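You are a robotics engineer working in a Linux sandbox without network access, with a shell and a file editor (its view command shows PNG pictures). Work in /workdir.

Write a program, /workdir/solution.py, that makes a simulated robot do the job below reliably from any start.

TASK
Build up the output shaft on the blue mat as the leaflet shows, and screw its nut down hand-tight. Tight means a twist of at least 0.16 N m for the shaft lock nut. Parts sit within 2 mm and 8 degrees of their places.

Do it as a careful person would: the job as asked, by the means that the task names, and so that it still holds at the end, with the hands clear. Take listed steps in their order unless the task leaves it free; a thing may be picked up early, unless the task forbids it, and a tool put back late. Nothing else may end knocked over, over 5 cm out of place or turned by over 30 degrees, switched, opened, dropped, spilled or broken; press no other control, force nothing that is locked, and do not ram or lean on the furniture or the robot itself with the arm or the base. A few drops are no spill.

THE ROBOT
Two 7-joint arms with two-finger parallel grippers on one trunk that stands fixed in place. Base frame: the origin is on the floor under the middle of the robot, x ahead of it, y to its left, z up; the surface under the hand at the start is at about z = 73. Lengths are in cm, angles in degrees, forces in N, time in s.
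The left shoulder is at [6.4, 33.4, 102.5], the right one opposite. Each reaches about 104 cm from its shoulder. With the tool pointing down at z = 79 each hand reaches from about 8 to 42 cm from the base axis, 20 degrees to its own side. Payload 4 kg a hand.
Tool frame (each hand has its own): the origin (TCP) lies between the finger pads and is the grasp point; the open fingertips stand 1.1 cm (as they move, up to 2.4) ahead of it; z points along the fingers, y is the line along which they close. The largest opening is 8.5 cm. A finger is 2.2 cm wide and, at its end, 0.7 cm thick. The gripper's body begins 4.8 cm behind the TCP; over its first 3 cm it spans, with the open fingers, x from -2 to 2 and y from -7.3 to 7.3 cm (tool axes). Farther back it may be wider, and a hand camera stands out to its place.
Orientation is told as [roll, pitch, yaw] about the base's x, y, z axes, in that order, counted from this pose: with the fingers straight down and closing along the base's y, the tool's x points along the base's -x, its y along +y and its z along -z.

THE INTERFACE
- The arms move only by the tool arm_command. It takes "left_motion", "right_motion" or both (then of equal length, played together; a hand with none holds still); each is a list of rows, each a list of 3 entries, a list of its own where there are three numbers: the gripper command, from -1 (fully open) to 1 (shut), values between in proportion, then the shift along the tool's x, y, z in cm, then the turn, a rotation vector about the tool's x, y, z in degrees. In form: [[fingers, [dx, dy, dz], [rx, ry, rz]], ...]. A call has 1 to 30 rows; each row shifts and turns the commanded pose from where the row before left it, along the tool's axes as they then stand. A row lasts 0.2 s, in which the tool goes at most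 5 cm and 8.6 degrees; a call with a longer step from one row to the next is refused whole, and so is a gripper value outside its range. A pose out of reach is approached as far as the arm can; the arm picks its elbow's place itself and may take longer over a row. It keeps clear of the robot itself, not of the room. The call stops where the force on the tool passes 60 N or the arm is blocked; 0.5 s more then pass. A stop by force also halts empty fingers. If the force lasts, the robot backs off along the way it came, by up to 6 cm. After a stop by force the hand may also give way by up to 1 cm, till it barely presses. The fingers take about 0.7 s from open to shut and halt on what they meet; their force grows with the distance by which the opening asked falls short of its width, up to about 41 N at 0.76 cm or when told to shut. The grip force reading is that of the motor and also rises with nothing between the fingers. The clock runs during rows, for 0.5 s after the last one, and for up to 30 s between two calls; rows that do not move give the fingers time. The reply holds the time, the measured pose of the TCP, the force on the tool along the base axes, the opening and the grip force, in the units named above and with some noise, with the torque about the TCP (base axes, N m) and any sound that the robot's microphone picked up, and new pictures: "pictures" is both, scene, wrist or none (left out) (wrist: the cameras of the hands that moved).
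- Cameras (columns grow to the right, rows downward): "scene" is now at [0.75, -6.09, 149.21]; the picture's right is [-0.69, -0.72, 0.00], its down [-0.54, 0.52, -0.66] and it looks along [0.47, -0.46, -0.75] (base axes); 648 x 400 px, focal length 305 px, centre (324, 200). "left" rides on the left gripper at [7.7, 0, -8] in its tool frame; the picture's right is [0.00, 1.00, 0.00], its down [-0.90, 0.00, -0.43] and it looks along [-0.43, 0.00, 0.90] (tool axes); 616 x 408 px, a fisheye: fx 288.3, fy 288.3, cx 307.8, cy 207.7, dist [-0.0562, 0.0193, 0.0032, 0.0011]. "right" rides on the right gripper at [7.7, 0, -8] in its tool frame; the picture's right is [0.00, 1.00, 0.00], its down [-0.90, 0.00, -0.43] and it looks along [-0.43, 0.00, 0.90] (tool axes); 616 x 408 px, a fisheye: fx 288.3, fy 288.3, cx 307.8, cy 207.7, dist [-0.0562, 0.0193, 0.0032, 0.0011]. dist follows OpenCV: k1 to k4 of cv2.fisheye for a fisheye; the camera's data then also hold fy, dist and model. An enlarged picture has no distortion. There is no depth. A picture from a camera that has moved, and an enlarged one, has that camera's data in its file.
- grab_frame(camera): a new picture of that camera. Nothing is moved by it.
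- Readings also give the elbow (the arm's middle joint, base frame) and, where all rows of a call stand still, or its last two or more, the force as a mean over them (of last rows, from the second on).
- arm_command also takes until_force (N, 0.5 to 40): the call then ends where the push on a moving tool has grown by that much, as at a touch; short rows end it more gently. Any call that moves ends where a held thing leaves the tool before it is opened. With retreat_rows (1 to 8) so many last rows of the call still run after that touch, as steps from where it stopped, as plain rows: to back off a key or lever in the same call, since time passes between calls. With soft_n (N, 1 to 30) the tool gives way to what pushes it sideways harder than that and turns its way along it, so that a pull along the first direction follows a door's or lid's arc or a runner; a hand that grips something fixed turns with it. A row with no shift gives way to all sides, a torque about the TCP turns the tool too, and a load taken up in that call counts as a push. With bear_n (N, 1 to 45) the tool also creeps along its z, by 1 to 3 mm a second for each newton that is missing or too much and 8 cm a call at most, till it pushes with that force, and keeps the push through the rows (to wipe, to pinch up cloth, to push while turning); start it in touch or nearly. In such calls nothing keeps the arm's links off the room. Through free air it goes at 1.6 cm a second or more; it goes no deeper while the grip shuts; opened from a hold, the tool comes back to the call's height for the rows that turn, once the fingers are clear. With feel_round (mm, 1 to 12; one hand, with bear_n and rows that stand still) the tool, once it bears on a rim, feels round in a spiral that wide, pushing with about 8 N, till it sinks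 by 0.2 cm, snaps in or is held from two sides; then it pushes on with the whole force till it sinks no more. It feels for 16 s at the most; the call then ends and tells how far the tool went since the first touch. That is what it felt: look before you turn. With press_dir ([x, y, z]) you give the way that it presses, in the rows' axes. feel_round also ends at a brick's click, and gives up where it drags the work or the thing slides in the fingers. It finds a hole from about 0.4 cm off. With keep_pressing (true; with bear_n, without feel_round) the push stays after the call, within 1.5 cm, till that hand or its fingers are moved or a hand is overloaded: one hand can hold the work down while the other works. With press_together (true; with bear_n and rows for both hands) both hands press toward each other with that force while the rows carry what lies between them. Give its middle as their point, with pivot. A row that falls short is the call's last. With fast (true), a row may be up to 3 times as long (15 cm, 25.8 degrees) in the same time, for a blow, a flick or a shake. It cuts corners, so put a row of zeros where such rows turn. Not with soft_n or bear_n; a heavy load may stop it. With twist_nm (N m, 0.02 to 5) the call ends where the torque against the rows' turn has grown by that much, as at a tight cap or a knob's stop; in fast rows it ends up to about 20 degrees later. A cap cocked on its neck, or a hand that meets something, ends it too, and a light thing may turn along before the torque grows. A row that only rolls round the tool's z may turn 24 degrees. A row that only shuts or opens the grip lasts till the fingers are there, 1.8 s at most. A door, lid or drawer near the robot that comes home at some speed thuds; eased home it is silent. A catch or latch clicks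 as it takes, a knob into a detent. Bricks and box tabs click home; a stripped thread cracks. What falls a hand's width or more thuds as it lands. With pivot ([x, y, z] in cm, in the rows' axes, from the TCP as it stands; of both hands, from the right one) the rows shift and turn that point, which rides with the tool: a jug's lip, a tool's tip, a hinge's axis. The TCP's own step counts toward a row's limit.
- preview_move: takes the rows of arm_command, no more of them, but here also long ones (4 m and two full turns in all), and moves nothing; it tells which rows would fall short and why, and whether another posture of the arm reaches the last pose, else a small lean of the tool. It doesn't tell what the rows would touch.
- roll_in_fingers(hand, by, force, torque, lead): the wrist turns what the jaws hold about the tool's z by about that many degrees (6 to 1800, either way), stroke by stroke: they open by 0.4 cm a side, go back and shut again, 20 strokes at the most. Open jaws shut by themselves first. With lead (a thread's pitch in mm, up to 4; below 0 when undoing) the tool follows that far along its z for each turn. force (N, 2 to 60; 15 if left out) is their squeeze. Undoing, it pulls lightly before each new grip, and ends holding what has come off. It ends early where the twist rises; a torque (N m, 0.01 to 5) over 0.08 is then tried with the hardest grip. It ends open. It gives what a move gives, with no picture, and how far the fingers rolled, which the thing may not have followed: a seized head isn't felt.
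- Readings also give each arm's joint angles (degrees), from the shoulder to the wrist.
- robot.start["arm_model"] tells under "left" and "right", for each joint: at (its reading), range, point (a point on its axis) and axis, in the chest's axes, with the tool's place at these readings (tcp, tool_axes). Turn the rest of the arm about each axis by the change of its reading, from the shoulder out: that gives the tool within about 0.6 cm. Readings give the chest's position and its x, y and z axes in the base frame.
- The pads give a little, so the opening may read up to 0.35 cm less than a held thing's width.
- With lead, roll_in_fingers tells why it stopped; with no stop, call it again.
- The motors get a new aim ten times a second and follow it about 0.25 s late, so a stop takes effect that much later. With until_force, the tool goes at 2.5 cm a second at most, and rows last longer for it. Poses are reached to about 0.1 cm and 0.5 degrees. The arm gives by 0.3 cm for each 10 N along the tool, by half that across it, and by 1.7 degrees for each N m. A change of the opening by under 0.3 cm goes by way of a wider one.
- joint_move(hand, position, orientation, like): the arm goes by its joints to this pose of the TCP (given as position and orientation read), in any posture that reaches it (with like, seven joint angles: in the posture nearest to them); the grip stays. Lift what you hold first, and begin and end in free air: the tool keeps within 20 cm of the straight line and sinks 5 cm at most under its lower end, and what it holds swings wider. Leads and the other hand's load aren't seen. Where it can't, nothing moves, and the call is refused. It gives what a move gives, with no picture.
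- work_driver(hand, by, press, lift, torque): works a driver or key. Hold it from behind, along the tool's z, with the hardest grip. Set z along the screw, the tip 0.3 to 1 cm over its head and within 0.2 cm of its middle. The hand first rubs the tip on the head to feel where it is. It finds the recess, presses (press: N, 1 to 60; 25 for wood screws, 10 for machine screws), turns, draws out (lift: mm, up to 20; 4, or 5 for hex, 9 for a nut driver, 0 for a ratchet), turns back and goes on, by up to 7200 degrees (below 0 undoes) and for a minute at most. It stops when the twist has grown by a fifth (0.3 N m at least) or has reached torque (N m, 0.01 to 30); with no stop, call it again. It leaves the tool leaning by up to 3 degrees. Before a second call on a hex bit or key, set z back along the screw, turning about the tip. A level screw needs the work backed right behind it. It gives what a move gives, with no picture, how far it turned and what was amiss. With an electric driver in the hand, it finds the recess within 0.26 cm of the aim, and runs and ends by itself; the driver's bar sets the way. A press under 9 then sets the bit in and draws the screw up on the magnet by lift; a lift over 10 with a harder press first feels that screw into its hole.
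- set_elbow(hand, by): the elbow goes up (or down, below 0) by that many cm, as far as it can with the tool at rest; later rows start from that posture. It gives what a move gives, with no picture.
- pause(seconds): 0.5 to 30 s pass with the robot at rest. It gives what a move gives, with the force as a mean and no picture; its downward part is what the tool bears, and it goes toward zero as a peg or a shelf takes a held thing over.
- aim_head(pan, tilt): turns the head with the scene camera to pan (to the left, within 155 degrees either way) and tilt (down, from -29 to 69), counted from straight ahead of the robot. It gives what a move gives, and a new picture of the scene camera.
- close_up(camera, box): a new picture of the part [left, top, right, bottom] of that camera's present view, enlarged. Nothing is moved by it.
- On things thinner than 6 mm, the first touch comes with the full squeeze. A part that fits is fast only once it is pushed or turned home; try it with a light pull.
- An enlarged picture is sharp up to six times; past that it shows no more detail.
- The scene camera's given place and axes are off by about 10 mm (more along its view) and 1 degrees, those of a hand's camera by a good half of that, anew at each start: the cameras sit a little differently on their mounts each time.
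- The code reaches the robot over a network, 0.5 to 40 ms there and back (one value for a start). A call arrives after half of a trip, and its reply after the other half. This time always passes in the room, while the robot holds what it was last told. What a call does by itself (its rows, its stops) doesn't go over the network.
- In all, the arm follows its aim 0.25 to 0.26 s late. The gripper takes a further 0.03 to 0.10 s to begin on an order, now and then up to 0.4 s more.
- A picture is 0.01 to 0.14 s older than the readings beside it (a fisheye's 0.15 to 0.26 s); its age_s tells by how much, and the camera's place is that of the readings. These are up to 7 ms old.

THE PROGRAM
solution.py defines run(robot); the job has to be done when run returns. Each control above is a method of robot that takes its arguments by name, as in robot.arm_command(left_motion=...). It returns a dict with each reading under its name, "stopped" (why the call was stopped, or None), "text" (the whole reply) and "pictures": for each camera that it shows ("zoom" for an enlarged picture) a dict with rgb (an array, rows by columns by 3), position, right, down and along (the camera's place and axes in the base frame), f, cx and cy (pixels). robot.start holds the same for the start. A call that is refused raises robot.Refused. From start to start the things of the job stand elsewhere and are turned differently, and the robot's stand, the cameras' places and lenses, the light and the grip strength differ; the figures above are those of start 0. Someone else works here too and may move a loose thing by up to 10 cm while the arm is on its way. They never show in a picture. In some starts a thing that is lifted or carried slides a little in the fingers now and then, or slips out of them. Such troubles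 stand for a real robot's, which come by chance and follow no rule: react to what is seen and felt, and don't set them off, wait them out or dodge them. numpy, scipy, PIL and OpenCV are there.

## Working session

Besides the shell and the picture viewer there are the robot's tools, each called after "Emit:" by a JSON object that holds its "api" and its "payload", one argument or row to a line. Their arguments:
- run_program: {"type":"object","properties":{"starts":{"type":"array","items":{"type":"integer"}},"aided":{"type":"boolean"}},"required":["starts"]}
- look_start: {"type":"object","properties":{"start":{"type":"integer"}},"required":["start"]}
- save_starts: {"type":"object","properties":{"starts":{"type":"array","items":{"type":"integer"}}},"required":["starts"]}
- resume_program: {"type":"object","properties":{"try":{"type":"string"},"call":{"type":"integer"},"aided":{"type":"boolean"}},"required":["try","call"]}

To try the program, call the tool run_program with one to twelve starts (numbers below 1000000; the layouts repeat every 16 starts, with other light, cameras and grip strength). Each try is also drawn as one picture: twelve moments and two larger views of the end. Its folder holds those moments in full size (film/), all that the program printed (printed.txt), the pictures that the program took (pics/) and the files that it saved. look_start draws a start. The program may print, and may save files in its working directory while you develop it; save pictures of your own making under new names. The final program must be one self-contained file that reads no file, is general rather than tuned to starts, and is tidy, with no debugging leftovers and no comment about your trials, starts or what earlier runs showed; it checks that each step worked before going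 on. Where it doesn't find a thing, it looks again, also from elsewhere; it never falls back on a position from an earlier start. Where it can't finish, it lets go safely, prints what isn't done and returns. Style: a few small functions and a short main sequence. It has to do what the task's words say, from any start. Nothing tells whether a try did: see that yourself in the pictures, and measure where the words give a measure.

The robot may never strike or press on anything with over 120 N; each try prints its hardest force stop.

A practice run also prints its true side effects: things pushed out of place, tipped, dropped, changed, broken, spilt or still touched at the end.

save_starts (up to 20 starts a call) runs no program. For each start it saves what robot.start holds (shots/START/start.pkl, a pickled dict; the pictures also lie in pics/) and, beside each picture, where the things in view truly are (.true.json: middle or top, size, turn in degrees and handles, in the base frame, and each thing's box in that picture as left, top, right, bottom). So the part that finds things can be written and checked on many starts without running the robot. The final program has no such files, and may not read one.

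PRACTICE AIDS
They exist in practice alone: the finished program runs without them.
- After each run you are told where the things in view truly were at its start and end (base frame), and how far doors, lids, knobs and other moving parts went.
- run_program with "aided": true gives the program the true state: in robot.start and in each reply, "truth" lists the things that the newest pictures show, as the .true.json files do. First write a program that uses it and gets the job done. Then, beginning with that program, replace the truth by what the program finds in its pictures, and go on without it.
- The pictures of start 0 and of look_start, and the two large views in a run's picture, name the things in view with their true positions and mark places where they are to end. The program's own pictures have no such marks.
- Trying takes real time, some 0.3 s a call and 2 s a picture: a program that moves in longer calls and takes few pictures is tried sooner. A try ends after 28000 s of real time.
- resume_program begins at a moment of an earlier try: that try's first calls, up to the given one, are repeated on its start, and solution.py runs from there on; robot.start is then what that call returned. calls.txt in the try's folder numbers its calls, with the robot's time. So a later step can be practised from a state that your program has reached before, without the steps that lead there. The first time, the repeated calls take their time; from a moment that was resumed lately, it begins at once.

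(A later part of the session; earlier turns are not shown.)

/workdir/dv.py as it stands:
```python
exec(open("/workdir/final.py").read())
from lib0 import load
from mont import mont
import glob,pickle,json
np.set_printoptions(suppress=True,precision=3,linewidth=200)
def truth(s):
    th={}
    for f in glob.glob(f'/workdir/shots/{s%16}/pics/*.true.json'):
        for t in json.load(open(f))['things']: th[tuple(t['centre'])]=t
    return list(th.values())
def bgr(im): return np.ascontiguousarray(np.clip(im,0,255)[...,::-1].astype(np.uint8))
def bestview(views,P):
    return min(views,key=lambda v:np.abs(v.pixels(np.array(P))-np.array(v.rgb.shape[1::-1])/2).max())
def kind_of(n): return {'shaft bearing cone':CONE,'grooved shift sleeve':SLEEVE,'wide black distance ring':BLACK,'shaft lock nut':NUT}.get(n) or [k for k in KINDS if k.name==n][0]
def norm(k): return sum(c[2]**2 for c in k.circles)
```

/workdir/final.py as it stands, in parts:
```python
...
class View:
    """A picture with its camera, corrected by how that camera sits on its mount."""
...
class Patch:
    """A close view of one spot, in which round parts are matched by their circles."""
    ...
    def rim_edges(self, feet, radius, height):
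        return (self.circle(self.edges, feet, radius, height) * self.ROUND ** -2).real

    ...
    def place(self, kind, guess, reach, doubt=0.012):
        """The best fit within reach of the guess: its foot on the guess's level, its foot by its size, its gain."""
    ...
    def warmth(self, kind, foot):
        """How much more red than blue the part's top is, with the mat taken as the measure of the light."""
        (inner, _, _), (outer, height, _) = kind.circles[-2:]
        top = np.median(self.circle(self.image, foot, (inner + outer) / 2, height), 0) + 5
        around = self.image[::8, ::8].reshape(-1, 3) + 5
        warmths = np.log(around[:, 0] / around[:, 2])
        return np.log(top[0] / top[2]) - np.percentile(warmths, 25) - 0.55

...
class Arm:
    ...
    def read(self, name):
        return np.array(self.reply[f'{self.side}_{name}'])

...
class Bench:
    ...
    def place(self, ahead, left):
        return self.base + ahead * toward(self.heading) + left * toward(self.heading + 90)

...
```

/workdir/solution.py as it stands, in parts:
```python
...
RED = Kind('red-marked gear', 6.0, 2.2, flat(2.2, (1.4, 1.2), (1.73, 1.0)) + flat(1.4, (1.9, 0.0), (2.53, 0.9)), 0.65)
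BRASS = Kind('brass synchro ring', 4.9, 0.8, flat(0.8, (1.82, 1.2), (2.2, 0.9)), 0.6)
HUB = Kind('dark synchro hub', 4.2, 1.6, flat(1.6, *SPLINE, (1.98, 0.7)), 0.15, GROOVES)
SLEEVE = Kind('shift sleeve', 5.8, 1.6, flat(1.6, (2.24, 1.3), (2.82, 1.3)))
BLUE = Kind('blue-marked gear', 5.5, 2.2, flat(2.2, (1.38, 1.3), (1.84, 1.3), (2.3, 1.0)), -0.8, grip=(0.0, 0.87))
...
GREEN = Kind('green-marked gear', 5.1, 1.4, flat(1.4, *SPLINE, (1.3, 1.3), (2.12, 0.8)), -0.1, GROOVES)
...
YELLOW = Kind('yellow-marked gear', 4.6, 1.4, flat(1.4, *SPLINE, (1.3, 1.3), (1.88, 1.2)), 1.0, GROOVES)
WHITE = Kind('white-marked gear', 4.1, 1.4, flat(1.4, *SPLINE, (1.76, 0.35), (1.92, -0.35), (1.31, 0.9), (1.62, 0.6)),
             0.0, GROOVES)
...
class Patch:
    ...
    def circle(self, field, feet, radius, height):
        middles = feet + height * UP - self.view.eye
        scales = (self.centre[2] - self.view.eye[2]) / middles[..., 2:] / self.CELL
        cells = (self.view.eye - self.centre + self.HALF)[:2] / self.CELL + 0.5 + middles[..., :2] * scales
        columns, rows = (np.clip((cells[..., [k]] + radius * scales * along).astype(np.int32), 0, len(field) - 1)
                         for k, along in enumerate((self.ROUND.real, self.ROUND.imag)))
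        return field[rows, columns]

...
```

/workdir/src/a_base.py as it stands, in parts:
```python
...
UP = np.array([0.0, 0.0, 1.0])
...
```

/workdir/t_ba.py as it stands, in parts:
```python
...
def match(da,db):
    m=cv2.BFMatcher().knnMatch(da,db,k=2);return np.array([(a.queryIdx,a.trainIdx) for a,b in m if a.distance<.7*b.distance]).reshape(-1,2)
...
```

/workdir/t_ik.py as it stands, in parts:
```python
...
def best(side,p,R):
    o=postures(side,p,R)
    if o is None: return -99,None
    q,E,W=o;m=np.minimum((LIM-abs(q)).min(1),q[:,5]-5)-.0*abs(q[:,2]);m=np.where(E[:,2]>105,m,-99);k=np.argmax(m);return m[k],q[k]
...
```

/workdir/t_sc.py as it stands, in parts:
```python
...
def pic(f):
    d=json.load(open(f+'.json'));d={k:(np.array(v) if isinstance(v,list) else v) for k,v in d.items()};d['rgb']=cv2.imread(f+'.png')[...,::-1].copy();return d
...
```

View /workdir/runs/029_start2/film.png

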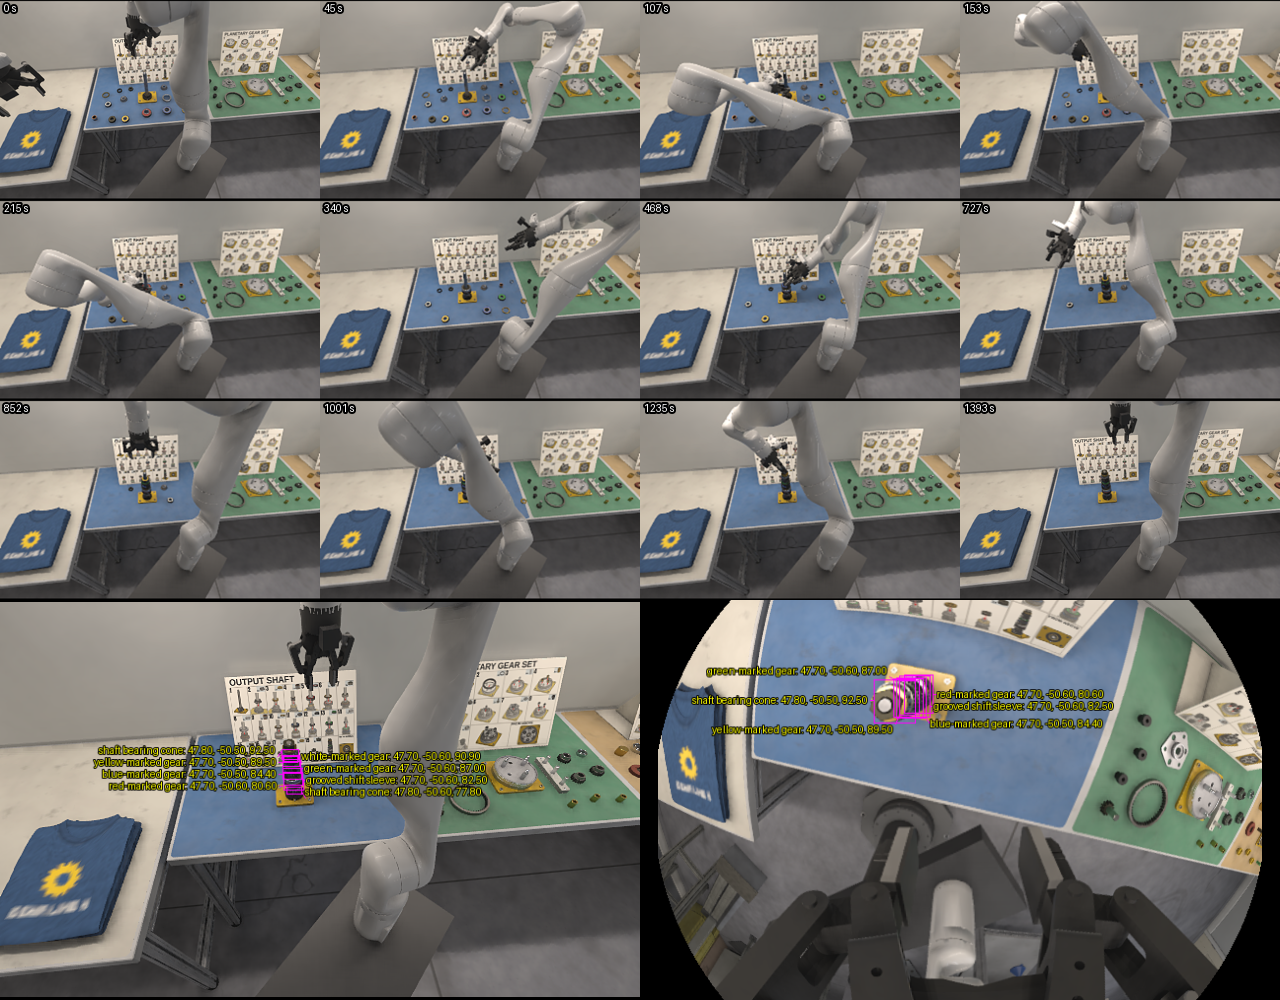

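```bash
cd /workdir && ls runs/029_start2 && cat t_hov.py t_sc.py mont.py && grep -n "white\|^   #" runs/029_start2/printed.txt | grep -B1 "HOVER.*white\|INSPECT.*white" | cut -c1-150 | head -60; ls runs/029_start2/pics | wc -l; ls runs/029_start2/pics | tail -30
```

```text
calls.txt
film
film.png
pics
printed.txt
solution.py
# replay hover / inspect pictures of earlier runs through the present matcher
from t_sc import *
import re,sys,time
def events(run):
    txt=open(run+'/printed.txt').read().split('\n')
    zooms=sorted(glob.glob(run+'/pics/*_zoom.png'));return txt,zooms
for run in sys.argv[1:]:
    txt,zooms=events(run)
    fits=[l for l in txt if l.startswith('  FIT')]
    picks=[(re.match(r'PICK (.*?) \[(.*?)\] (\w+)',l).groups()) for l in txt if l.startswith('PICK')]
    mounts={};side='right'
    for l in txt:
        m=re.match(r'   #\d+ \S+ \w+([lr]) ',l)
        if m: side={'l':'left','r':'right'}[m.group(1)]
        if l.startswith('  FIT'): mounts[side]=np.array(eval(re.search(r'array\((\[.*?\])\)',l).group(1)))
    print(run,mounts)
    done=set()
    for name,foot,side in picks:
        foot=np.array([float(x) for x in foot.split()]);k=kind_of(name)
        for z in zooms:
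            d=json.load(open(z[:-4]+'.json'));e=np.array(d['position'])-foot
            if z in done or np.linalg.norm(e)>19 or e[2]>18.5: continue
            v=View(pic(z[:-4]),mounts[side])
            if not v.shows(foot+UP,1): continue
            done.add(z);t=time.time();s=Spot(v,foot,1.5);t=time.time()-t
            o=max((x for x in KINDS if x is not k),key=s.scores.get)
            print(z[-12:-9],'%-24s %.2f (%.2f) dz %.2f | %s %.2f (%.2f)  t %.1f'%(name,s.scores[k],s.scores[k]/norm(k),s.sized[k][2]-foot[2],o.name[:10],s.scores[o],s.scores[o]/norm(o),t));break
from dv import *
def pic(f):
    d=json.load(open(f+'.json'));d={k:(np.array(v) if isinstance(v,list) else v) for k,v in d.items()};d['rgb']=cv2.imread(f+'.png')[...,::-1].copy();return d
if __name__=='__main__':
    m=np.array([-0.21,  0.26,  0.94, -0.04,  0.65,  0.2 ])
    for f,k,g in (('226',SLEEVE,[38.1,-57.5]),('069',CONE,[62,-33.6]),('151',RED,[57.26,-41.05]),('201',HUB,[52.3,-25.35]),('097',BRONZE,[15.75,-63.96]),('177',BRASS,[26.16,-55.67])):
        v=View(pic(f'runs/021_start3/pics/{f}_zoom'),m);g=np.array([*g,73.]);P=Patch(v,g+UP)
        print(k.name,'norm %.1f'%norm(k),[(round(dz,1),round(float(P.place(k,g+dz*UP,1.5)[1]),1)) for dz in np.arange(-1,1.01,.2)])
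import sys,cv2,numpy as np
def mont(ims,cols,out=None,scale=1):
    ims=[cv2.imread(i) if isinstance(i,str) else i for i in ims]
    if scale!=1: ims=[cv2.resize(i,None,fx=scale,fy=scale,interpolation=cv2.INTER_AREA if scale<1 else cv2.INTER_CUBIC) for i in ims]
    h=max(i.shape[0] for i in ims);w=max(i.shape[1] for i in ims)
    rows=(len(ims)+cols-1)//cols
    M=np.zeros((rows*h,cols*w,3),np.uint8)
    for k,i in enumerate(ims):
        if i.ndim==2: i=np.dstack([i]*3)
        M[k//cols*h:k//cols*h+i.shape[0],k%cols*w:k%cols*w+i.shape[1]]=i
    if out: cv2.imwrite(out,M)
    return M
if __name__=='__main__':
    mont(sys.argv[4:],int(sys.argv[2]),sys.argv[1],float(sys.argv[3]))
421:   #363 582.6 jointr  p [61.96, -29.43, 79.28] F [0.1, -0.1, -0.1] T [0.02, 0.02, 0.0] gap 5.28 q [44, 59, 22, 95, 56, 46, -139]  
422:  HOVER [ 62.64 -30.49  73.01] shift [ 0.03 -0.03  0.  ] [(0.0, 'white-ma'), (0.61, 'dark syn')] [('white-marked gear', [62.7, -30.5, 73.7], 39.0,
--
435:   #383 617.3 jointr  p [61.5, -29.89, 79.3] F [0.6, -0.2, -0.8] T [-0.01, -0.01, 0.02] gap 5.31 q [-7, 66, -47, 120, 124, 87, -149]  
436:  HOVER [ 62.62 -30.44  73.01] shift [0.06 0.02 0.  ] [(0.0, 'white-ma'), (0.67, 'dark syn')] [('white-marked gear', [62.7, -30.5, 73.7], 39.0, 0)
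--
484:   #450 729.3 jointr  p [61.35, -32.0, 79.28] F [-0.5, 0.1, -1.0] T [0.0, 0.0, 0.01] gap 5.33 q [-25, 66, -2, 70, -48, 79, 139]  
485:  HOVER [ 61.43 -30.86  73.01] shift [ 0.06 -0.06  0.  ] [(1.48, 'bright d'), (2.12, 'white-ma')] [('white-marked gear', [61.4, -30.9, 73.7], -14.
--
491:   #457 736.2 jointr  p [61.47, -32.03, 79.27] F [0.4, -0.7, -1.1] T [0.01, -0.02, 0.0] gap 3.94 q [-26, 66, -4, 69, -47, 78, 138]  
492:  INSPECT [ 61.46 -30.79  76.99] shift [-0.02  0.    0.  ] phase -13.6 gain 1.11 dz -0.10 mid z 77.69 [('white-marked gear', [61.5, -30.8, 77.7], 
--
496:   #462 745.2 jointr  p [46.67, -51.16, 99.07] F [0.5, 0.1, -0.8] T [0.03, 0.02, -0.02] gap 3.94 q [-58, 22, 1, 119, -68, 62, 135]  
497:  INSPECT [ 47.75 -50.55  96.79] shift [0. 0. 0.] phase -15.0 gain 0.14 dz -0.23 mid z 97.49 [('white-marked gear', [47.7, -50.6, 97.5], -75.0, 18
--
517:   #481 784.9 jointr  p [33.59, -58.41, 79.33] F [-0.3, 0.4, -0.2] T [0.0, 0.01, -0.03] gap 5.3 q [-112, 66, -46, 117, -18, 32, 128]  
518:  HOVER [ 34.69 -57.89  73.01] shift [ 0.06 -0.11  0.  ] [(0.0, 'white-ma'), (0.72, 'dark syn')] [('white-marked gear', [34.7, -57.9, 73.7], -59.0
--
530:   #495 811.5 jointr  p [34.04, -58.82, 79.32] F [-0.2, 0.4, 0.2] T [0.01, -0.03, 0.0] gap 5.27 q [-88, 62, -27, 94, -19, 66, 141]  
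531:  HOVER [ 34.75 -57.79  73.01] shift [ 0.14 -0.02  0.  ] [(0.67, 'white-ma'), (0.78, 'dark syn')] [('white-marked gear', [34.7, -57.9, 73.7], -59.
--
537:   #502 818.4 jointr  p [34.15, -58.83, 79.35] F [-1.1, 0.0, -1.5] T [0.0, 0.01, 0.0] gap 4.08 q [-89, 62, -28, 94, -18, 66, 140]  
538:  INSPECT [ 34.72 -57.77  77.04] shift [-0.06 -0.02  0.  ] phase 1.2 gain 0.83 dz 0.04 mid z 77.74 [('white-marked gear', [34.7, -57.8, 77.7], -59
--
542:   #507 826.6 jointr  p [46.84, -51.39, 99.13] F [-0.1, 0.6, -0.7] T [0.0, 0.03, 0.0] gap 4.08 q [-58, 29, -1, 106, -57, 73, 134]  
543:  INSPECT [ 47.68 -50.53  96.82] shift [0. 0. 0.] phase -15.0 gain 0.20 dz -0.13 mid z 97.52 [('white-marked gear', [47.7, -50.6, 97.5], -75.0, 18
--
563:   #526 862.8 jointr  p [34.91, -56.71, 79.3] F [-0.1, 0.3, 0.3] T [0.03, 0.0, -0.01] gap 5.28 q [33, 64, 48, 121, 20, 29, -127]  
564:  HOVER [ 34.62 -57.86  73.01] shift [0.14 0.03 0.  ] [(0.0, 'white-ma'), (0.72, 'dark syn')] [('white-marked gear', [34.6, -58.0, 73.7], -70.0, 1
--
576:   #540 885.8 jointr  p [33.41, -58.49, 79.33] F [-0.3, -0.9, -0.7] T [0.01, 0.04, -0.01] gap 5.28 q [-113, 65, -46, 117, -19, 32, 128]  
577:  HOVER [ 34.56 -57.97  73.01] shift [ 0.06 -0.08  0.  ] [(0.51, 'bright d'), (0.74, 'dark syn')] [('white-marked gear', [34.6, -58.0, 73.7], -70.
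--
639:   #623 1027.3 jointr  p [30.63, -55.93, 79.38] F [0.1, -0.2, 0.3] T [0.0, 0.03, 0.0] gap 5.3 q [-93, 60, -28, 102, -17, 62, 143]  
640:  HOVER [ 31.37 -54.94  73.01] shift [ 0.1  -0.05  0.  ] [(0.51, 'bright d'), (1.61, 'white-ma')] [('white-marked gear', [31.4, -55.0, 73.7], -139
--
646:   #630 1034.1 jointr  p [30.8, -55.97, 79.32] F [0.2, 0.8, -0.8] T [-0.01, 0.02, 0.01] gap 3.99 q [-93, 60, -28, 102, -17, 62, 143]  
647:  INSPECT [ 31.36 -54.92  77.05] shift [ 0.   -0.02  0.  ] phase -19.0 gain 1.01 dz -0.17 mid z 77.75 [('white-marked gear', [31.4, -55.0, 77.7], 
--
651:   #635 1042.0 jointr  p [47.2, -51.62, 99.04] F [0.3, 0.3, -0.9] T [-0.01, 0.02, 0.01] gap 3.99 q [-73, 42, -32, 88, -31, 77, 122]  
652:  INSPECT [ 47.73 -50.51  96.77] shift [0.05 0.02 0.  ] phase -14.3 gain 0.46 dz -0.07 mid z 97.47 [('white-marked gear', [47.7, -50.6, 97.4], -13
414
672_zoom.json
672_zoom.png
673_zoom.json
673_zoom.png
674_zoom.json
674_zoom.png
678_zoom.json
678_zoom.png
685_zoom.json
685_zoom.png
690_zoom.json
690_zoom.png
701_zoom.json
701_zoom.png
708_zoom.json
708_zoom.png
713_zoom.json
713_zoom.png
723_zoom.json
723_zoom.png
730_zoom.json
730_zoom.png
736_zoom.json
736_zoom.png
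744_zoom.json
744_zoom.png
751_zoom.json
751_zoom.png
756_zoom.json
756_zoom.png
```

```bash
cd /workdir && P=runs/029_start2/pics; ls $P | grep -E "^(364|384|451|458|463|482|624|631|636)_zoom.png"; python3 mont.py m.png 3 0.75 $P/{364,384,451,458,463,482,624,631,636}_zoom.png; cat dv.py; ls -d runs/*
```

```text
451_zoom.png
458_zoom.png
463_zoom.png
624_zoom.png
631_zoom.png
exec(open("/workdir/final.py").read())
from lib0 import load
from mont import mont
import glob,pickle,json
np.set_printoptions(suppress=True,precision=3,linewidth=200)
def truth(s):
    th={}
    for f in glob.glob(f'/workdir/shots/{s%16}/pics/*.true.json'):
        for t in json.load(open(f))['things']: th[tuple(t['centre'])]=t
    return list(th.values())
def bgr(im): return np.ascontiguousarray(np.clip(im,0,255)[...,::-1].astype(np.uint8))
def bestview(views,P):
    return min(views,key=lambda v:np.abs(v.pixels(np.array(P))-np.array(v.rgb.shape[1::-1])/2).max())
def kind_of(n): return {'shaft bearing cone':CONE,'grooved shift sleeve':SLEEVE,'wide black distance ring':BLACK,'shaft lock nut':NUT}.get(n) or [k for k in KINDS if k.name==n][0]
def norm(k): return sum(c[2]**2 for c in k.circles)
runs/002_start0
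runs/003_start0
runs/004_start0
runs/005_start0
runs/006_start0
runs/007_start0
runs/008_start0
runs/009_start0
runs/010_start0
runs/011_start0
runs/012_start0
runs/013_start0
runs/014_start0
runs/015_start0
runs/016_start0
runs/017_start0
runs/018_start1
runs/018_start12
runs/018_start14
runs/018_start4
runs/019_start1
runs/019_start12
runs/019_start14
runs/019_start4
runs/020_start0
runs/020_start1
runs/021_start2
runs/021_start3
runs/021_start6
runs/021_start7
runs/022_start10
runs/022_start11
runs/022_start13
runs/022_start2
runs/022_start6
runs/022_start7
runs/022_start8
runs/022_start9
runs/023_start3
runs/023_start8
runs/024_start8
runs/025_start3
runs/026_start8
runs/027_start3
runs/028_start3
runs/029_start2
runs/029_start6[ WARN:0@0.020] global loadsave.cpp:275 findDecoder imread_('runs/029_start2/pics/364_zoom.png'): can't open/read file: check file path/integrity
[ WARN:0@0.021] global loadsave.cpp:275 findDecoder imread_('runs/029_start2/pics/384_zoom.png'): can't open/read file: check file path/integrity
[ WARN:0@0.073] global loadsave.cpp:275 findDecoder imread_('runs/029_start2/pics/482_zoom.png'): can't open/read file: check file path/integrity
[ WARN:0@0.104] global loadsave.cpp:275 findDecoder imread_('runs/029_start2/pics/636_zoom.png'): can't open/read file: check file path/integrity
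Traceback (most recent call last):
  File "/workdir/mont.py", line 14, in <module>
    mont(sys.argv[4:],int(sys.argv[2]),sys.argv[1],float(sys.argv[3]))
    ~~~~^^^^^^^^^^^^^^^^^^^^^^^^^^^^^^^^^^^^^^^^^^^^^^^^^^^^^^^^^^^^^^
  File "/workdir/mont.py", line 4, in mont
    if scale!=1: ims=[cv2.resize(i,None,fx=scale,fy=scale,interpolation=cv2.INTER_AREA if scale<1 else cv2.INTER_CUBIC) for i in ims]
                      ~~~~~~~~~~^^^^^^^^^^^^^^^^^^^^^^^^^^^^^^^^^^^^^^^^^^^^^^^^^^^^^^^^^^^^^^^^^^^^^^^^^^^^^^^^^^^^^^^
cv2.error: OpenCV(4.12.0) /io/opencv/modules/imgproc/src/resize.cpp:4208: error: (-215:Assertion failed) !ssize.empty() in function 'resize'
```

View /workdir/m.png

```text
The path /workdir/m.png does not exist. Please provide a valid path.
```

```bash
cd /workdir && ls runs/029_start2/pics | grep png | tr '\n' ' '; sed -n '360,366p;380,385p' runs/029_start2/calls.txt | cut -c1-150
```

```text
000_left.png 000_right.png 000_scene.png 006_right.png 012_zoom.png 015_zoom.png 019_zoom.png 025_zoom.png 028_zoom.png 032_zoom.png 043_right.png 044_zoom.png 045_zoom.png 046_zoom.png 047_zoom.png 048_zoom.png 050_zoom.png 051_zoom.png 052_zoom.png 053_zoom.png 054_zoom.png 055_zoom.png 056_zoom.png 057_zoom.png 059_zoom.png 060_zoom.png 061_zoom.png 066_zoom.png 074_zoom.png 080_zoom.png 094_zoom.png 102_zoom.png 108_zoom.png 120_zoom.png 128_zoom.png 134_zoom.png 146_zoom.png 153_zoom.png 159_zoom.png 171_zoom.png 178_zoom.png 184_zoom.png 195_zoom.png 203_zoom.png 208_zoom.png 220_zoom.png 227_zoom.png 233_zoom.png 244_zoom.png 251_zoom.png 257_zoom.png 267_zoom.png 275_zoom.png 280_zoom.png 291_zoom.png 298_zoom.png 304_zoom.png 315_zoom.png 322_zoom.png 327_zoom.png 338_zoom.png 345_zoom.png 350_zoom.png 361_zoom.png 369_zoom.png 374_zoom.png 385_zoom.png 392_zoom.png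 397_zoom.png 408_zoom.png 413_right.png 414_zoom.png 415_zoom.png 416_zoom.png 417_zoom.png 418_zoom.png 421_right.png 422_zoom.png 423_zoom.png 424_zoom.png 429_zoom.png 434_right.png 435_zoom.png 436_zoom.png 437_zoom.png 438_zoom.png 439_zoom.png 442_right.png 443_zoom.png 444_zoom.png 445_zoom.png 446_zoom.png 450_right.png 451_zoom.png 452_zoom.png 453_zoom.png 454_zoom.png 457_right.png 458_zoom.png 459_zoom.png 460_zoom.png 461_zoom.png 462_zoom.png 463_zoom.png 464_zoom.png 465_zoom.png 466_zoom.png 467_zoom.png 468_zoom.png 469_zoom.png 470_zoom.png 473_right.png 489_right.png 490_zoom.png 491_zoom.png 492_zoom.png 493_zoom.png 494_zoom.png 499_zoom.png 506_zoom.png 511_zoom.png 522_right.png 523_zoom.png 524_zoom.png 525_zoom.png 526_zoom.png 527_zoom.png 531_zoom.png 536_right.png 537_zoom.png 538_zoom.png 539_zoom.png 540_zoom.png 541_zoom.png 546_zoom.png 553_zoom.png 558_zoom.png 569_right.png 570_zoom.png 571_zoom.png 572_zoom.png 573_zoom.png 574_zoom.png 578_zoom.png 583_right.png 584_zoom.png 585_zoom.png 586_zoom.png 587_zoom.png 588_zoom.png 592_zoom.png 598_right.png 599_zoom.png 600_zoom.png 601_zoom.png 602_zoom.png 603_zoom.png 606_right.png 607_zoom.png 608_zoom.png 609_zoom.png 610_zoom.png 613_right.png 614_zoom.png 615_zoom.png 616_zoom.png 617_zoom.png 620_right.png 621_zoom.png 622_zoom.png 623_zoom.png 624_zoom.png 625_zoom.png 626_zoom.png 627_zoom.png 628_zoom.png 629_zoom.png 630_zoom.png 631_zoom.png 632_zoom.png 633_zoom.png 636_right.png 654_right.png 655_zoom.png 656_zoom.png 657_zoom.png 658_zoom.png 659_zoom.png 664_zoom.png 669_right.png 670_zoom.png 671_zoom.png 672_zoom.png 673_zoom.png 674_zoom.png 678_zoom.png 685_zoom.png 690_zoom.png 701_zoom.png 708_zoom.png 713_zoom.png 723_zoom.png 730_zoom.png 736_zoom.png 744_zoom.png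 751_zoom.png 756_zoom.png 360 577.5 s arm_command
361 580.1 s joint_move
362 581.8 s arm_command
363 582.6 s joint_move
364 582.6 s close_up
365 585.5 s arm_command
366 590.8 s joint_move
380 605.2 s close_up
381 614.8 s joint_move
382 616.5 s arm_command
383 617.3 s joint_move
384 617.3 s close_up
385 620.1 s arm_command
```

```bash
cd /workdir && P=runs/029_start2/pics; python3 mont.py m.png 4 0.55 $P/{408,429,499,506,511,531,546,558,664,678,685,690}_zoom.png
```

```text
(no output)
```

View /workdir/m.png

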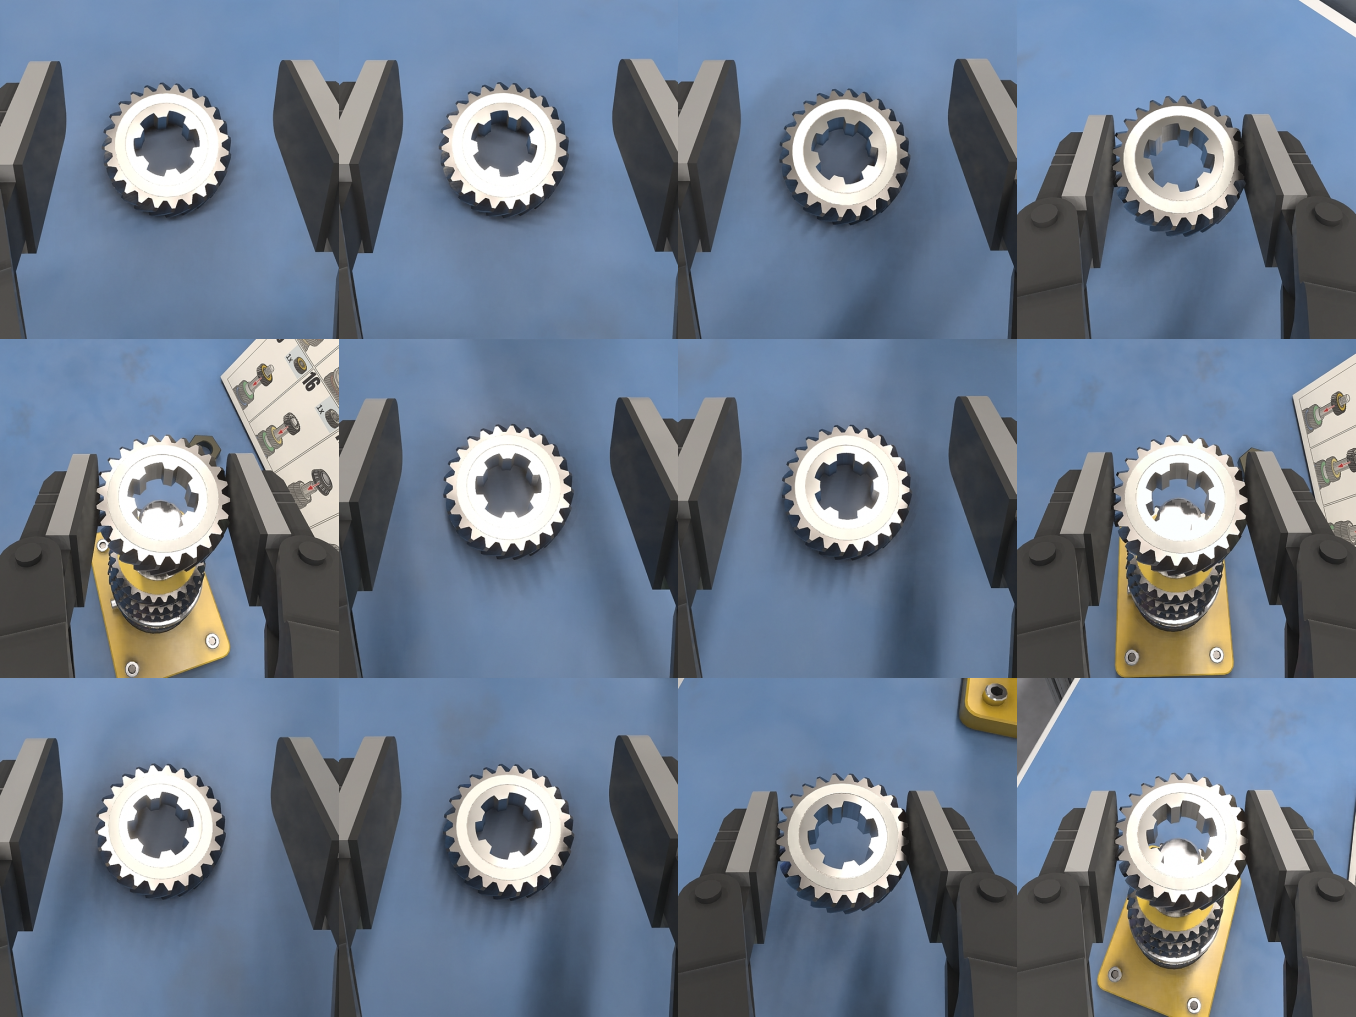

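```bash
cd /workdir && cat > ds.py <<'E'
# dataset of hover / inspect pictures from the runs
from t_sc import *
import re,os
def items(run):
    txt=open(run+'/printed.txt').read().split('\n')
    calls=[l.split() for l in open(run+'/calls.txt') if l[:1].isdigit()]
    zc=[int(c[0]) for c in calls if c[3]=='close_up']
    zooms=sorted(glob.glob(run+'/pics/*_zoom.png'),key=lambda f:int(os.path.basename(f).split('_')[0]))
    if len(zc)!=len(zooms): print('mismatch',run,len(zc),len(zooms))
    zf=dict(zip(zc,zooms));mounts={};side='right';n=0;kind=None;out=[]
    for l in txt:
        m=re.match(r'   #(\d+) \S+ \w+([lr]) ',l)
        if m: n=int(m.group(1));side={'l':'left','r':'right'}[m.group(2)]
        if l.startswith('  FIT'): mounts[side]=np.array(eval(re.search(r'array\((\[.*?\])\)',l).group(1)))
        m=re.match(r'PICK (.*?) \[',l)
        if m: kind=m.group(1)
        m=re.match(r'  (HOVER|INSPECT) \[(.*?)\]',l)
        if m and n+1 in zf and side in mounts:
            foot=np.array([float(x) for x in m.group(2).split()])
            out.append(dict(run=os.path.basename(run),what='H' if m.group(1)=='HOVER' else 'I' if foot[2]<85 else 'S',kind=kind,foot=foot,f=zf[n+1][:-4],mount=mounts[side]))
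    return out
RUNS=[r for r in sorted(glob.glob('runs/*')) if int(r[5:8])>=21 and not 24<=int(r[5:8])<=28]
def all_items(runs=RUNS): return [i for r in runs for i in items(r)]
def view(i): return View(pic(i['f']),i['mount'])
E
cat > t_e.py <<'E'
from ds import *
import sys
I=all_items();print(len(I))
for name in sys.argv[1:]:
    k=globals()[name];print(k.name,k.circles)
    for i in I:
        if kind_of(i['kind']) is not k: continue
        P=Patch(view(i),i['foot']+UP);foot,sized,g=P.place(k,i['foot'],0.5,doubt=0.012 if i['what']=='H' else 0.048)
        print(i['run'],i['f'][-8:-5],i['what'],'%.2f'%(g/norm(k)),'dz %5.2f'%(sized[2]-foot[2]),np.array([P.rim_edges(sized,r,h).mean() for r,h,s in k.circles]).round(2),'w %.2f'%P.warmth(k,sized))
E
python3 t_e.py WHITE
```

```text
267
white-marked gear ((0.82, 1.4, 0.4), (0.92, 1.4, -0.2), (1.04, 1.4, 0.6), (1.76, 1.4, 0.35), (1.92, 1.4, -0.35), (1.31, 1.4, 0.9), (1.62, 1.4, 0.6))
023_start3 459 H 0.91 dz -0.14 [ 0.41 -0.19  0.72  0.32 -0.17  0.87  0.5 ] w -0.04
023_start3 467 I 1.14 dz -0.07 [ 0.41 -0.19  0.7   0.32 -0.05  1.11  0.6 ] w -0.03
023_start3 472 S 0.81 dz -0.03 [ 0.22 -0.16  0.53  0.18  0.03  1.11  0.5 ] w -0.16
029_start2 408 H 0.11 dz -0.23 [ 0.31 -0.16  0.6   0.06  0.13  0.38  0.45] w -0.14
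029_start2 429 H 0.14 dz -0.05 [ 0.36 -0.19  0.69 -0.04  0.2   0.36  0.5 ] w -0.14
029_start2 499 H 1.07 dz -0.09 [ 0.37 -0.16  0.72 -0.02  0.16  1.05  0.92] w -0.12
029_start2 506 I 1.10 dz -0.07 [ 0.24 -0.18  0.63  0.08  0.14  1.06  1.05] w -0.04
029_start2 511 S 0.13 dz -0.07 [ 0.19 -0.15  0.46  0.1   0.04  0.63  0.24] w -0.06
029_start2 531 H -0.09 dz -0.27 [ 0.36 -0.15  0.63  0.2  -0.02  0.25  0.08] w -0.14
029_start2 546 H 0.33 dz -0.18 [ 0.41 -0.17  0.66  0.09  0.08  0.49  0.45] w -0.10
029_start2 553 I 0.79 dz -0.17 [ 0.27 -0.15  0.66  0.17  0.06  1.01  0.47] w -0.04
029_start2 558 S 0.23 dz -0.27 [ 0.11 -0.13  0.44  0.23 -0.01  0.76  0.18] w -0.03
029_start2 578 H -0.01 dz -0.32 [ 0.37 -0.16  0.68  0.22 -0.02  0.29  0.06] w -0.12
029_start2 592 H 0.32 dz -0.36 [ 0.34 -0.15  0.59  0.24 -0.05  0.69  0.1 ] w -0.09
```

```bash
cd /workdir && ls -la --time-style=full-iso runs/029_start2/solution.py runs/029_start2/film.png runs/029_start6/film.png runs/029_start2/pics/000_left.png | cut -c30-; cat > t_t.py <<'E'
from ds import *
I=all_items()
R=np.exp(2j*np.pi*np.arange(256)/256)
for k in (RED,HUB,BLUE,GREEN,YELLOW,WHITE,BRASS,SLEEVE):
    rows=[]
    for i in I:
        if kind_of(i['kind']) is not k: continue
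        P=Patch(view(i),i['foot']+UP);foot,sized,g=P.place(k,i['foot'],0.5,doubt=0.012 if i['what']=='H' else 0.048)
        P.ROUND=R;best=[]
        for dr in (0.08,0.16,0.24):
            s=np.sqrt(P.circle(P.image,sized,k.width/2-dr,1.4 if k in(RED,) else k.height).mean(-1));s=s-s.mean();F=abs(np.fft.rfft(s))/np.sqrt((s**2).sum()*128);n=15+F[15:].argmax();best.append('%d:%.2f'%(n,F[n]))
        rows.append(i['what']+' '+' '.join(best))
    print(k.name,' | '.join(rows[:3]+rows[-9:]))
E
python3 t_t.py
```

```text
647 1970-01-01 00:00:00.000000000 +0000 runs/029_start2/film.png
174 1970-01-01 00:00:00.000000000 +0000 runs/029_start2/pics/000_left.png
933 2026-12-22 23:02:25.396349894 +0000 runs/029_start2/solution.py
771 1970-01-01 00:00:00.000000000 +0000 runs/029_start6/film.png
red-marked gear H 36:0.59 36:0.81 36:0.84 | I 36:0.39 36:0.68 36:0.77 | S 35:0.37 36:0.63 36:0.71 | H 36:0.59 36:0.86 36:0.89 | I 36:0.45 36:0.75 36:0.82 | S 35:0.38 36:0.58 36:0.71 | H 36:0.55 36:0.80 36:0.86 | I 36:0.41 36:0.68 36:0.76 | S 35:0.29 36:0.61 36:0.68 | H 36:0.58 36:0.83 36:0.86 | I 35:0.34 36:0.65 36:0.76 | S 37:0.24 36:0.51 36:0.64
dark synchro hub H 35:0.40 90:0.13 16:0.06 | I 36:0.25 36:0.07 24:0.04 | S 35:0.15 36:0.04 16:0.03 | H 36:0.39 35:0.16 21:0.04 | I 35:0.22 37:0.04 16:0.03 | S 16:0.16 71:0.03 16:0.02 | H 35:0.40 36:0.18 115:0.06 | I 36:0.24 36:0.09 22:0.03 | S 36:0.16 36:0.05 16:0.02 | H 35:0.43 36:0.15 125:0.05 | I 35:0.24 36:0.05 82:0.03 | S 35:0.23 36:0.04 37:0.02
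blue-marked gear H 31:0.42 32:0.73 32:0.80 | I 31:0.23 32:0.51 32:0.64 | S 31:0.18 32:0.70 32:0.80 | H 32:0.41 32:0.85 32:0.89 | I 64:0.25 32:0.73 32:0.84 | S 32:0.43 32:0.74 32:0.80 | H 31:0.44 32:0.70 32:0.80 | I 31:0.23 32:0.50 32:0.62 | S 64:0.28 32:0.64 32:0.80 | H 32:0.57 32:0.84 32:0.86 | I 33:0.18 32:0.66 32:0.82 | S 31:0.27 32:0.74 32:0.82
green-marked gear H 29:0.33 30:0.79 30:0.86 | I 30:0.23 30:0.62 30:0.79 | S 29:0.21 30:0.52 30:0.65 | H 29:0.31 30:0.81 30:0.86 | I 30:0.28 30:0.64 30:0.75 | S 28:0.22 30:0.64 30:0.77 | H 29:0.46 30:0.83 30:0.87 | I 29:0.21 30:0.73 30:0.81 | S 29:0.17 30:0.72 30:0.80 | H 29:0.37 30:0.81 30:0.87 | I 30:0.19 30:0.63 30:0.78 | S 29:0.21 30:0.60 30:0.73
yellow-marked gear H 26:0.42 27:0.80 27:0.85 | I 26:0.32 27:0.67 27:0.78 | S 26:0.20 27:0.74 27:0.82 | H 26:0.42 27:0.80 27:0.85 | I 26:0.32 27:0.67 27:0.78 | S 26:0.20 27:0.74 27:0.82 | H 27:0.45 27:0.86 27:0.89 | I 27:0.27 27:0.77 27:0.84 | S 27:0.36 27:0.80 27:0.85 | H 26:0.38 27:0.82 27:0.88 | I 26:0.22 27:0.68 27:0.80 | S 27:0.20 27:0.71 27:0.82
white-marked gear H 24:0.49 24:0.84 24:0.84 | I 23:0.36 24:0.67 24:0.76 | S 24:0.41 24:0.72 24:0.75 | H 23:0.39 24:0.71 24:0.81 | I 23:0.30 24:0.36 24:0.46 | S 25:0.36 24:0.71 24:0.76 | H 24:0.68 24:0.87 24:0.86 | H 23:0.44 24:0.82 24:0.84 | I 23:0.33 24:0.69 24:0.75 | S 24:0.56 24:0.79 24:0.80 | H 24:0.66 24:0.87 24:0.86 | H 24:0.70 24:0.88 24:0.83
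brass synchro ring H 30:0.76 30:0.75 40:0.22 | I 30:0.27 30:0.40 90:0.09 | S 30:0.33 30:0.68 40:0.13 | H 30:0.73 30:0.77 116:0.14 | I 30:0.26 30:0.44 51:0.09 | S 30:0.33 30:0.64 126:0.14 | H 30:0.84 30:0.84 40:0.29 | I 30:0.49 30:0.71 40:0.22 | S 30:0.32 30:0.57 126:0.16 | H 30:0.77 30:0.79 40:0.20 | I 30:0.36 30:0.42 100:0.19 | S 30:0.35 30:0.60 29:0.10
shift sleeve H 66:0.11 15:0.02 15:0.02 | I 54:0.07 16:0.06 18:0.01 | S 18:0.10 15:0.06 15:0.01 | H 48:0.23 16:0.03 16:0.02 | I 72:0.20 16:0.02 16:0.03 | S 106:0.17 16:0.02 15:0.02 | H 107:0.10 15:0.02 16:0.01 | I 117:0.10 15:0.05 18:0.01 | S 82:0.08 15:0.06 15:0.01 | H 48:0.21 15:0.02 15:0.03 | I 89:0.10 15:0.03 15:0.03 | S 122:0.11 16:0.01 16:0.02
```

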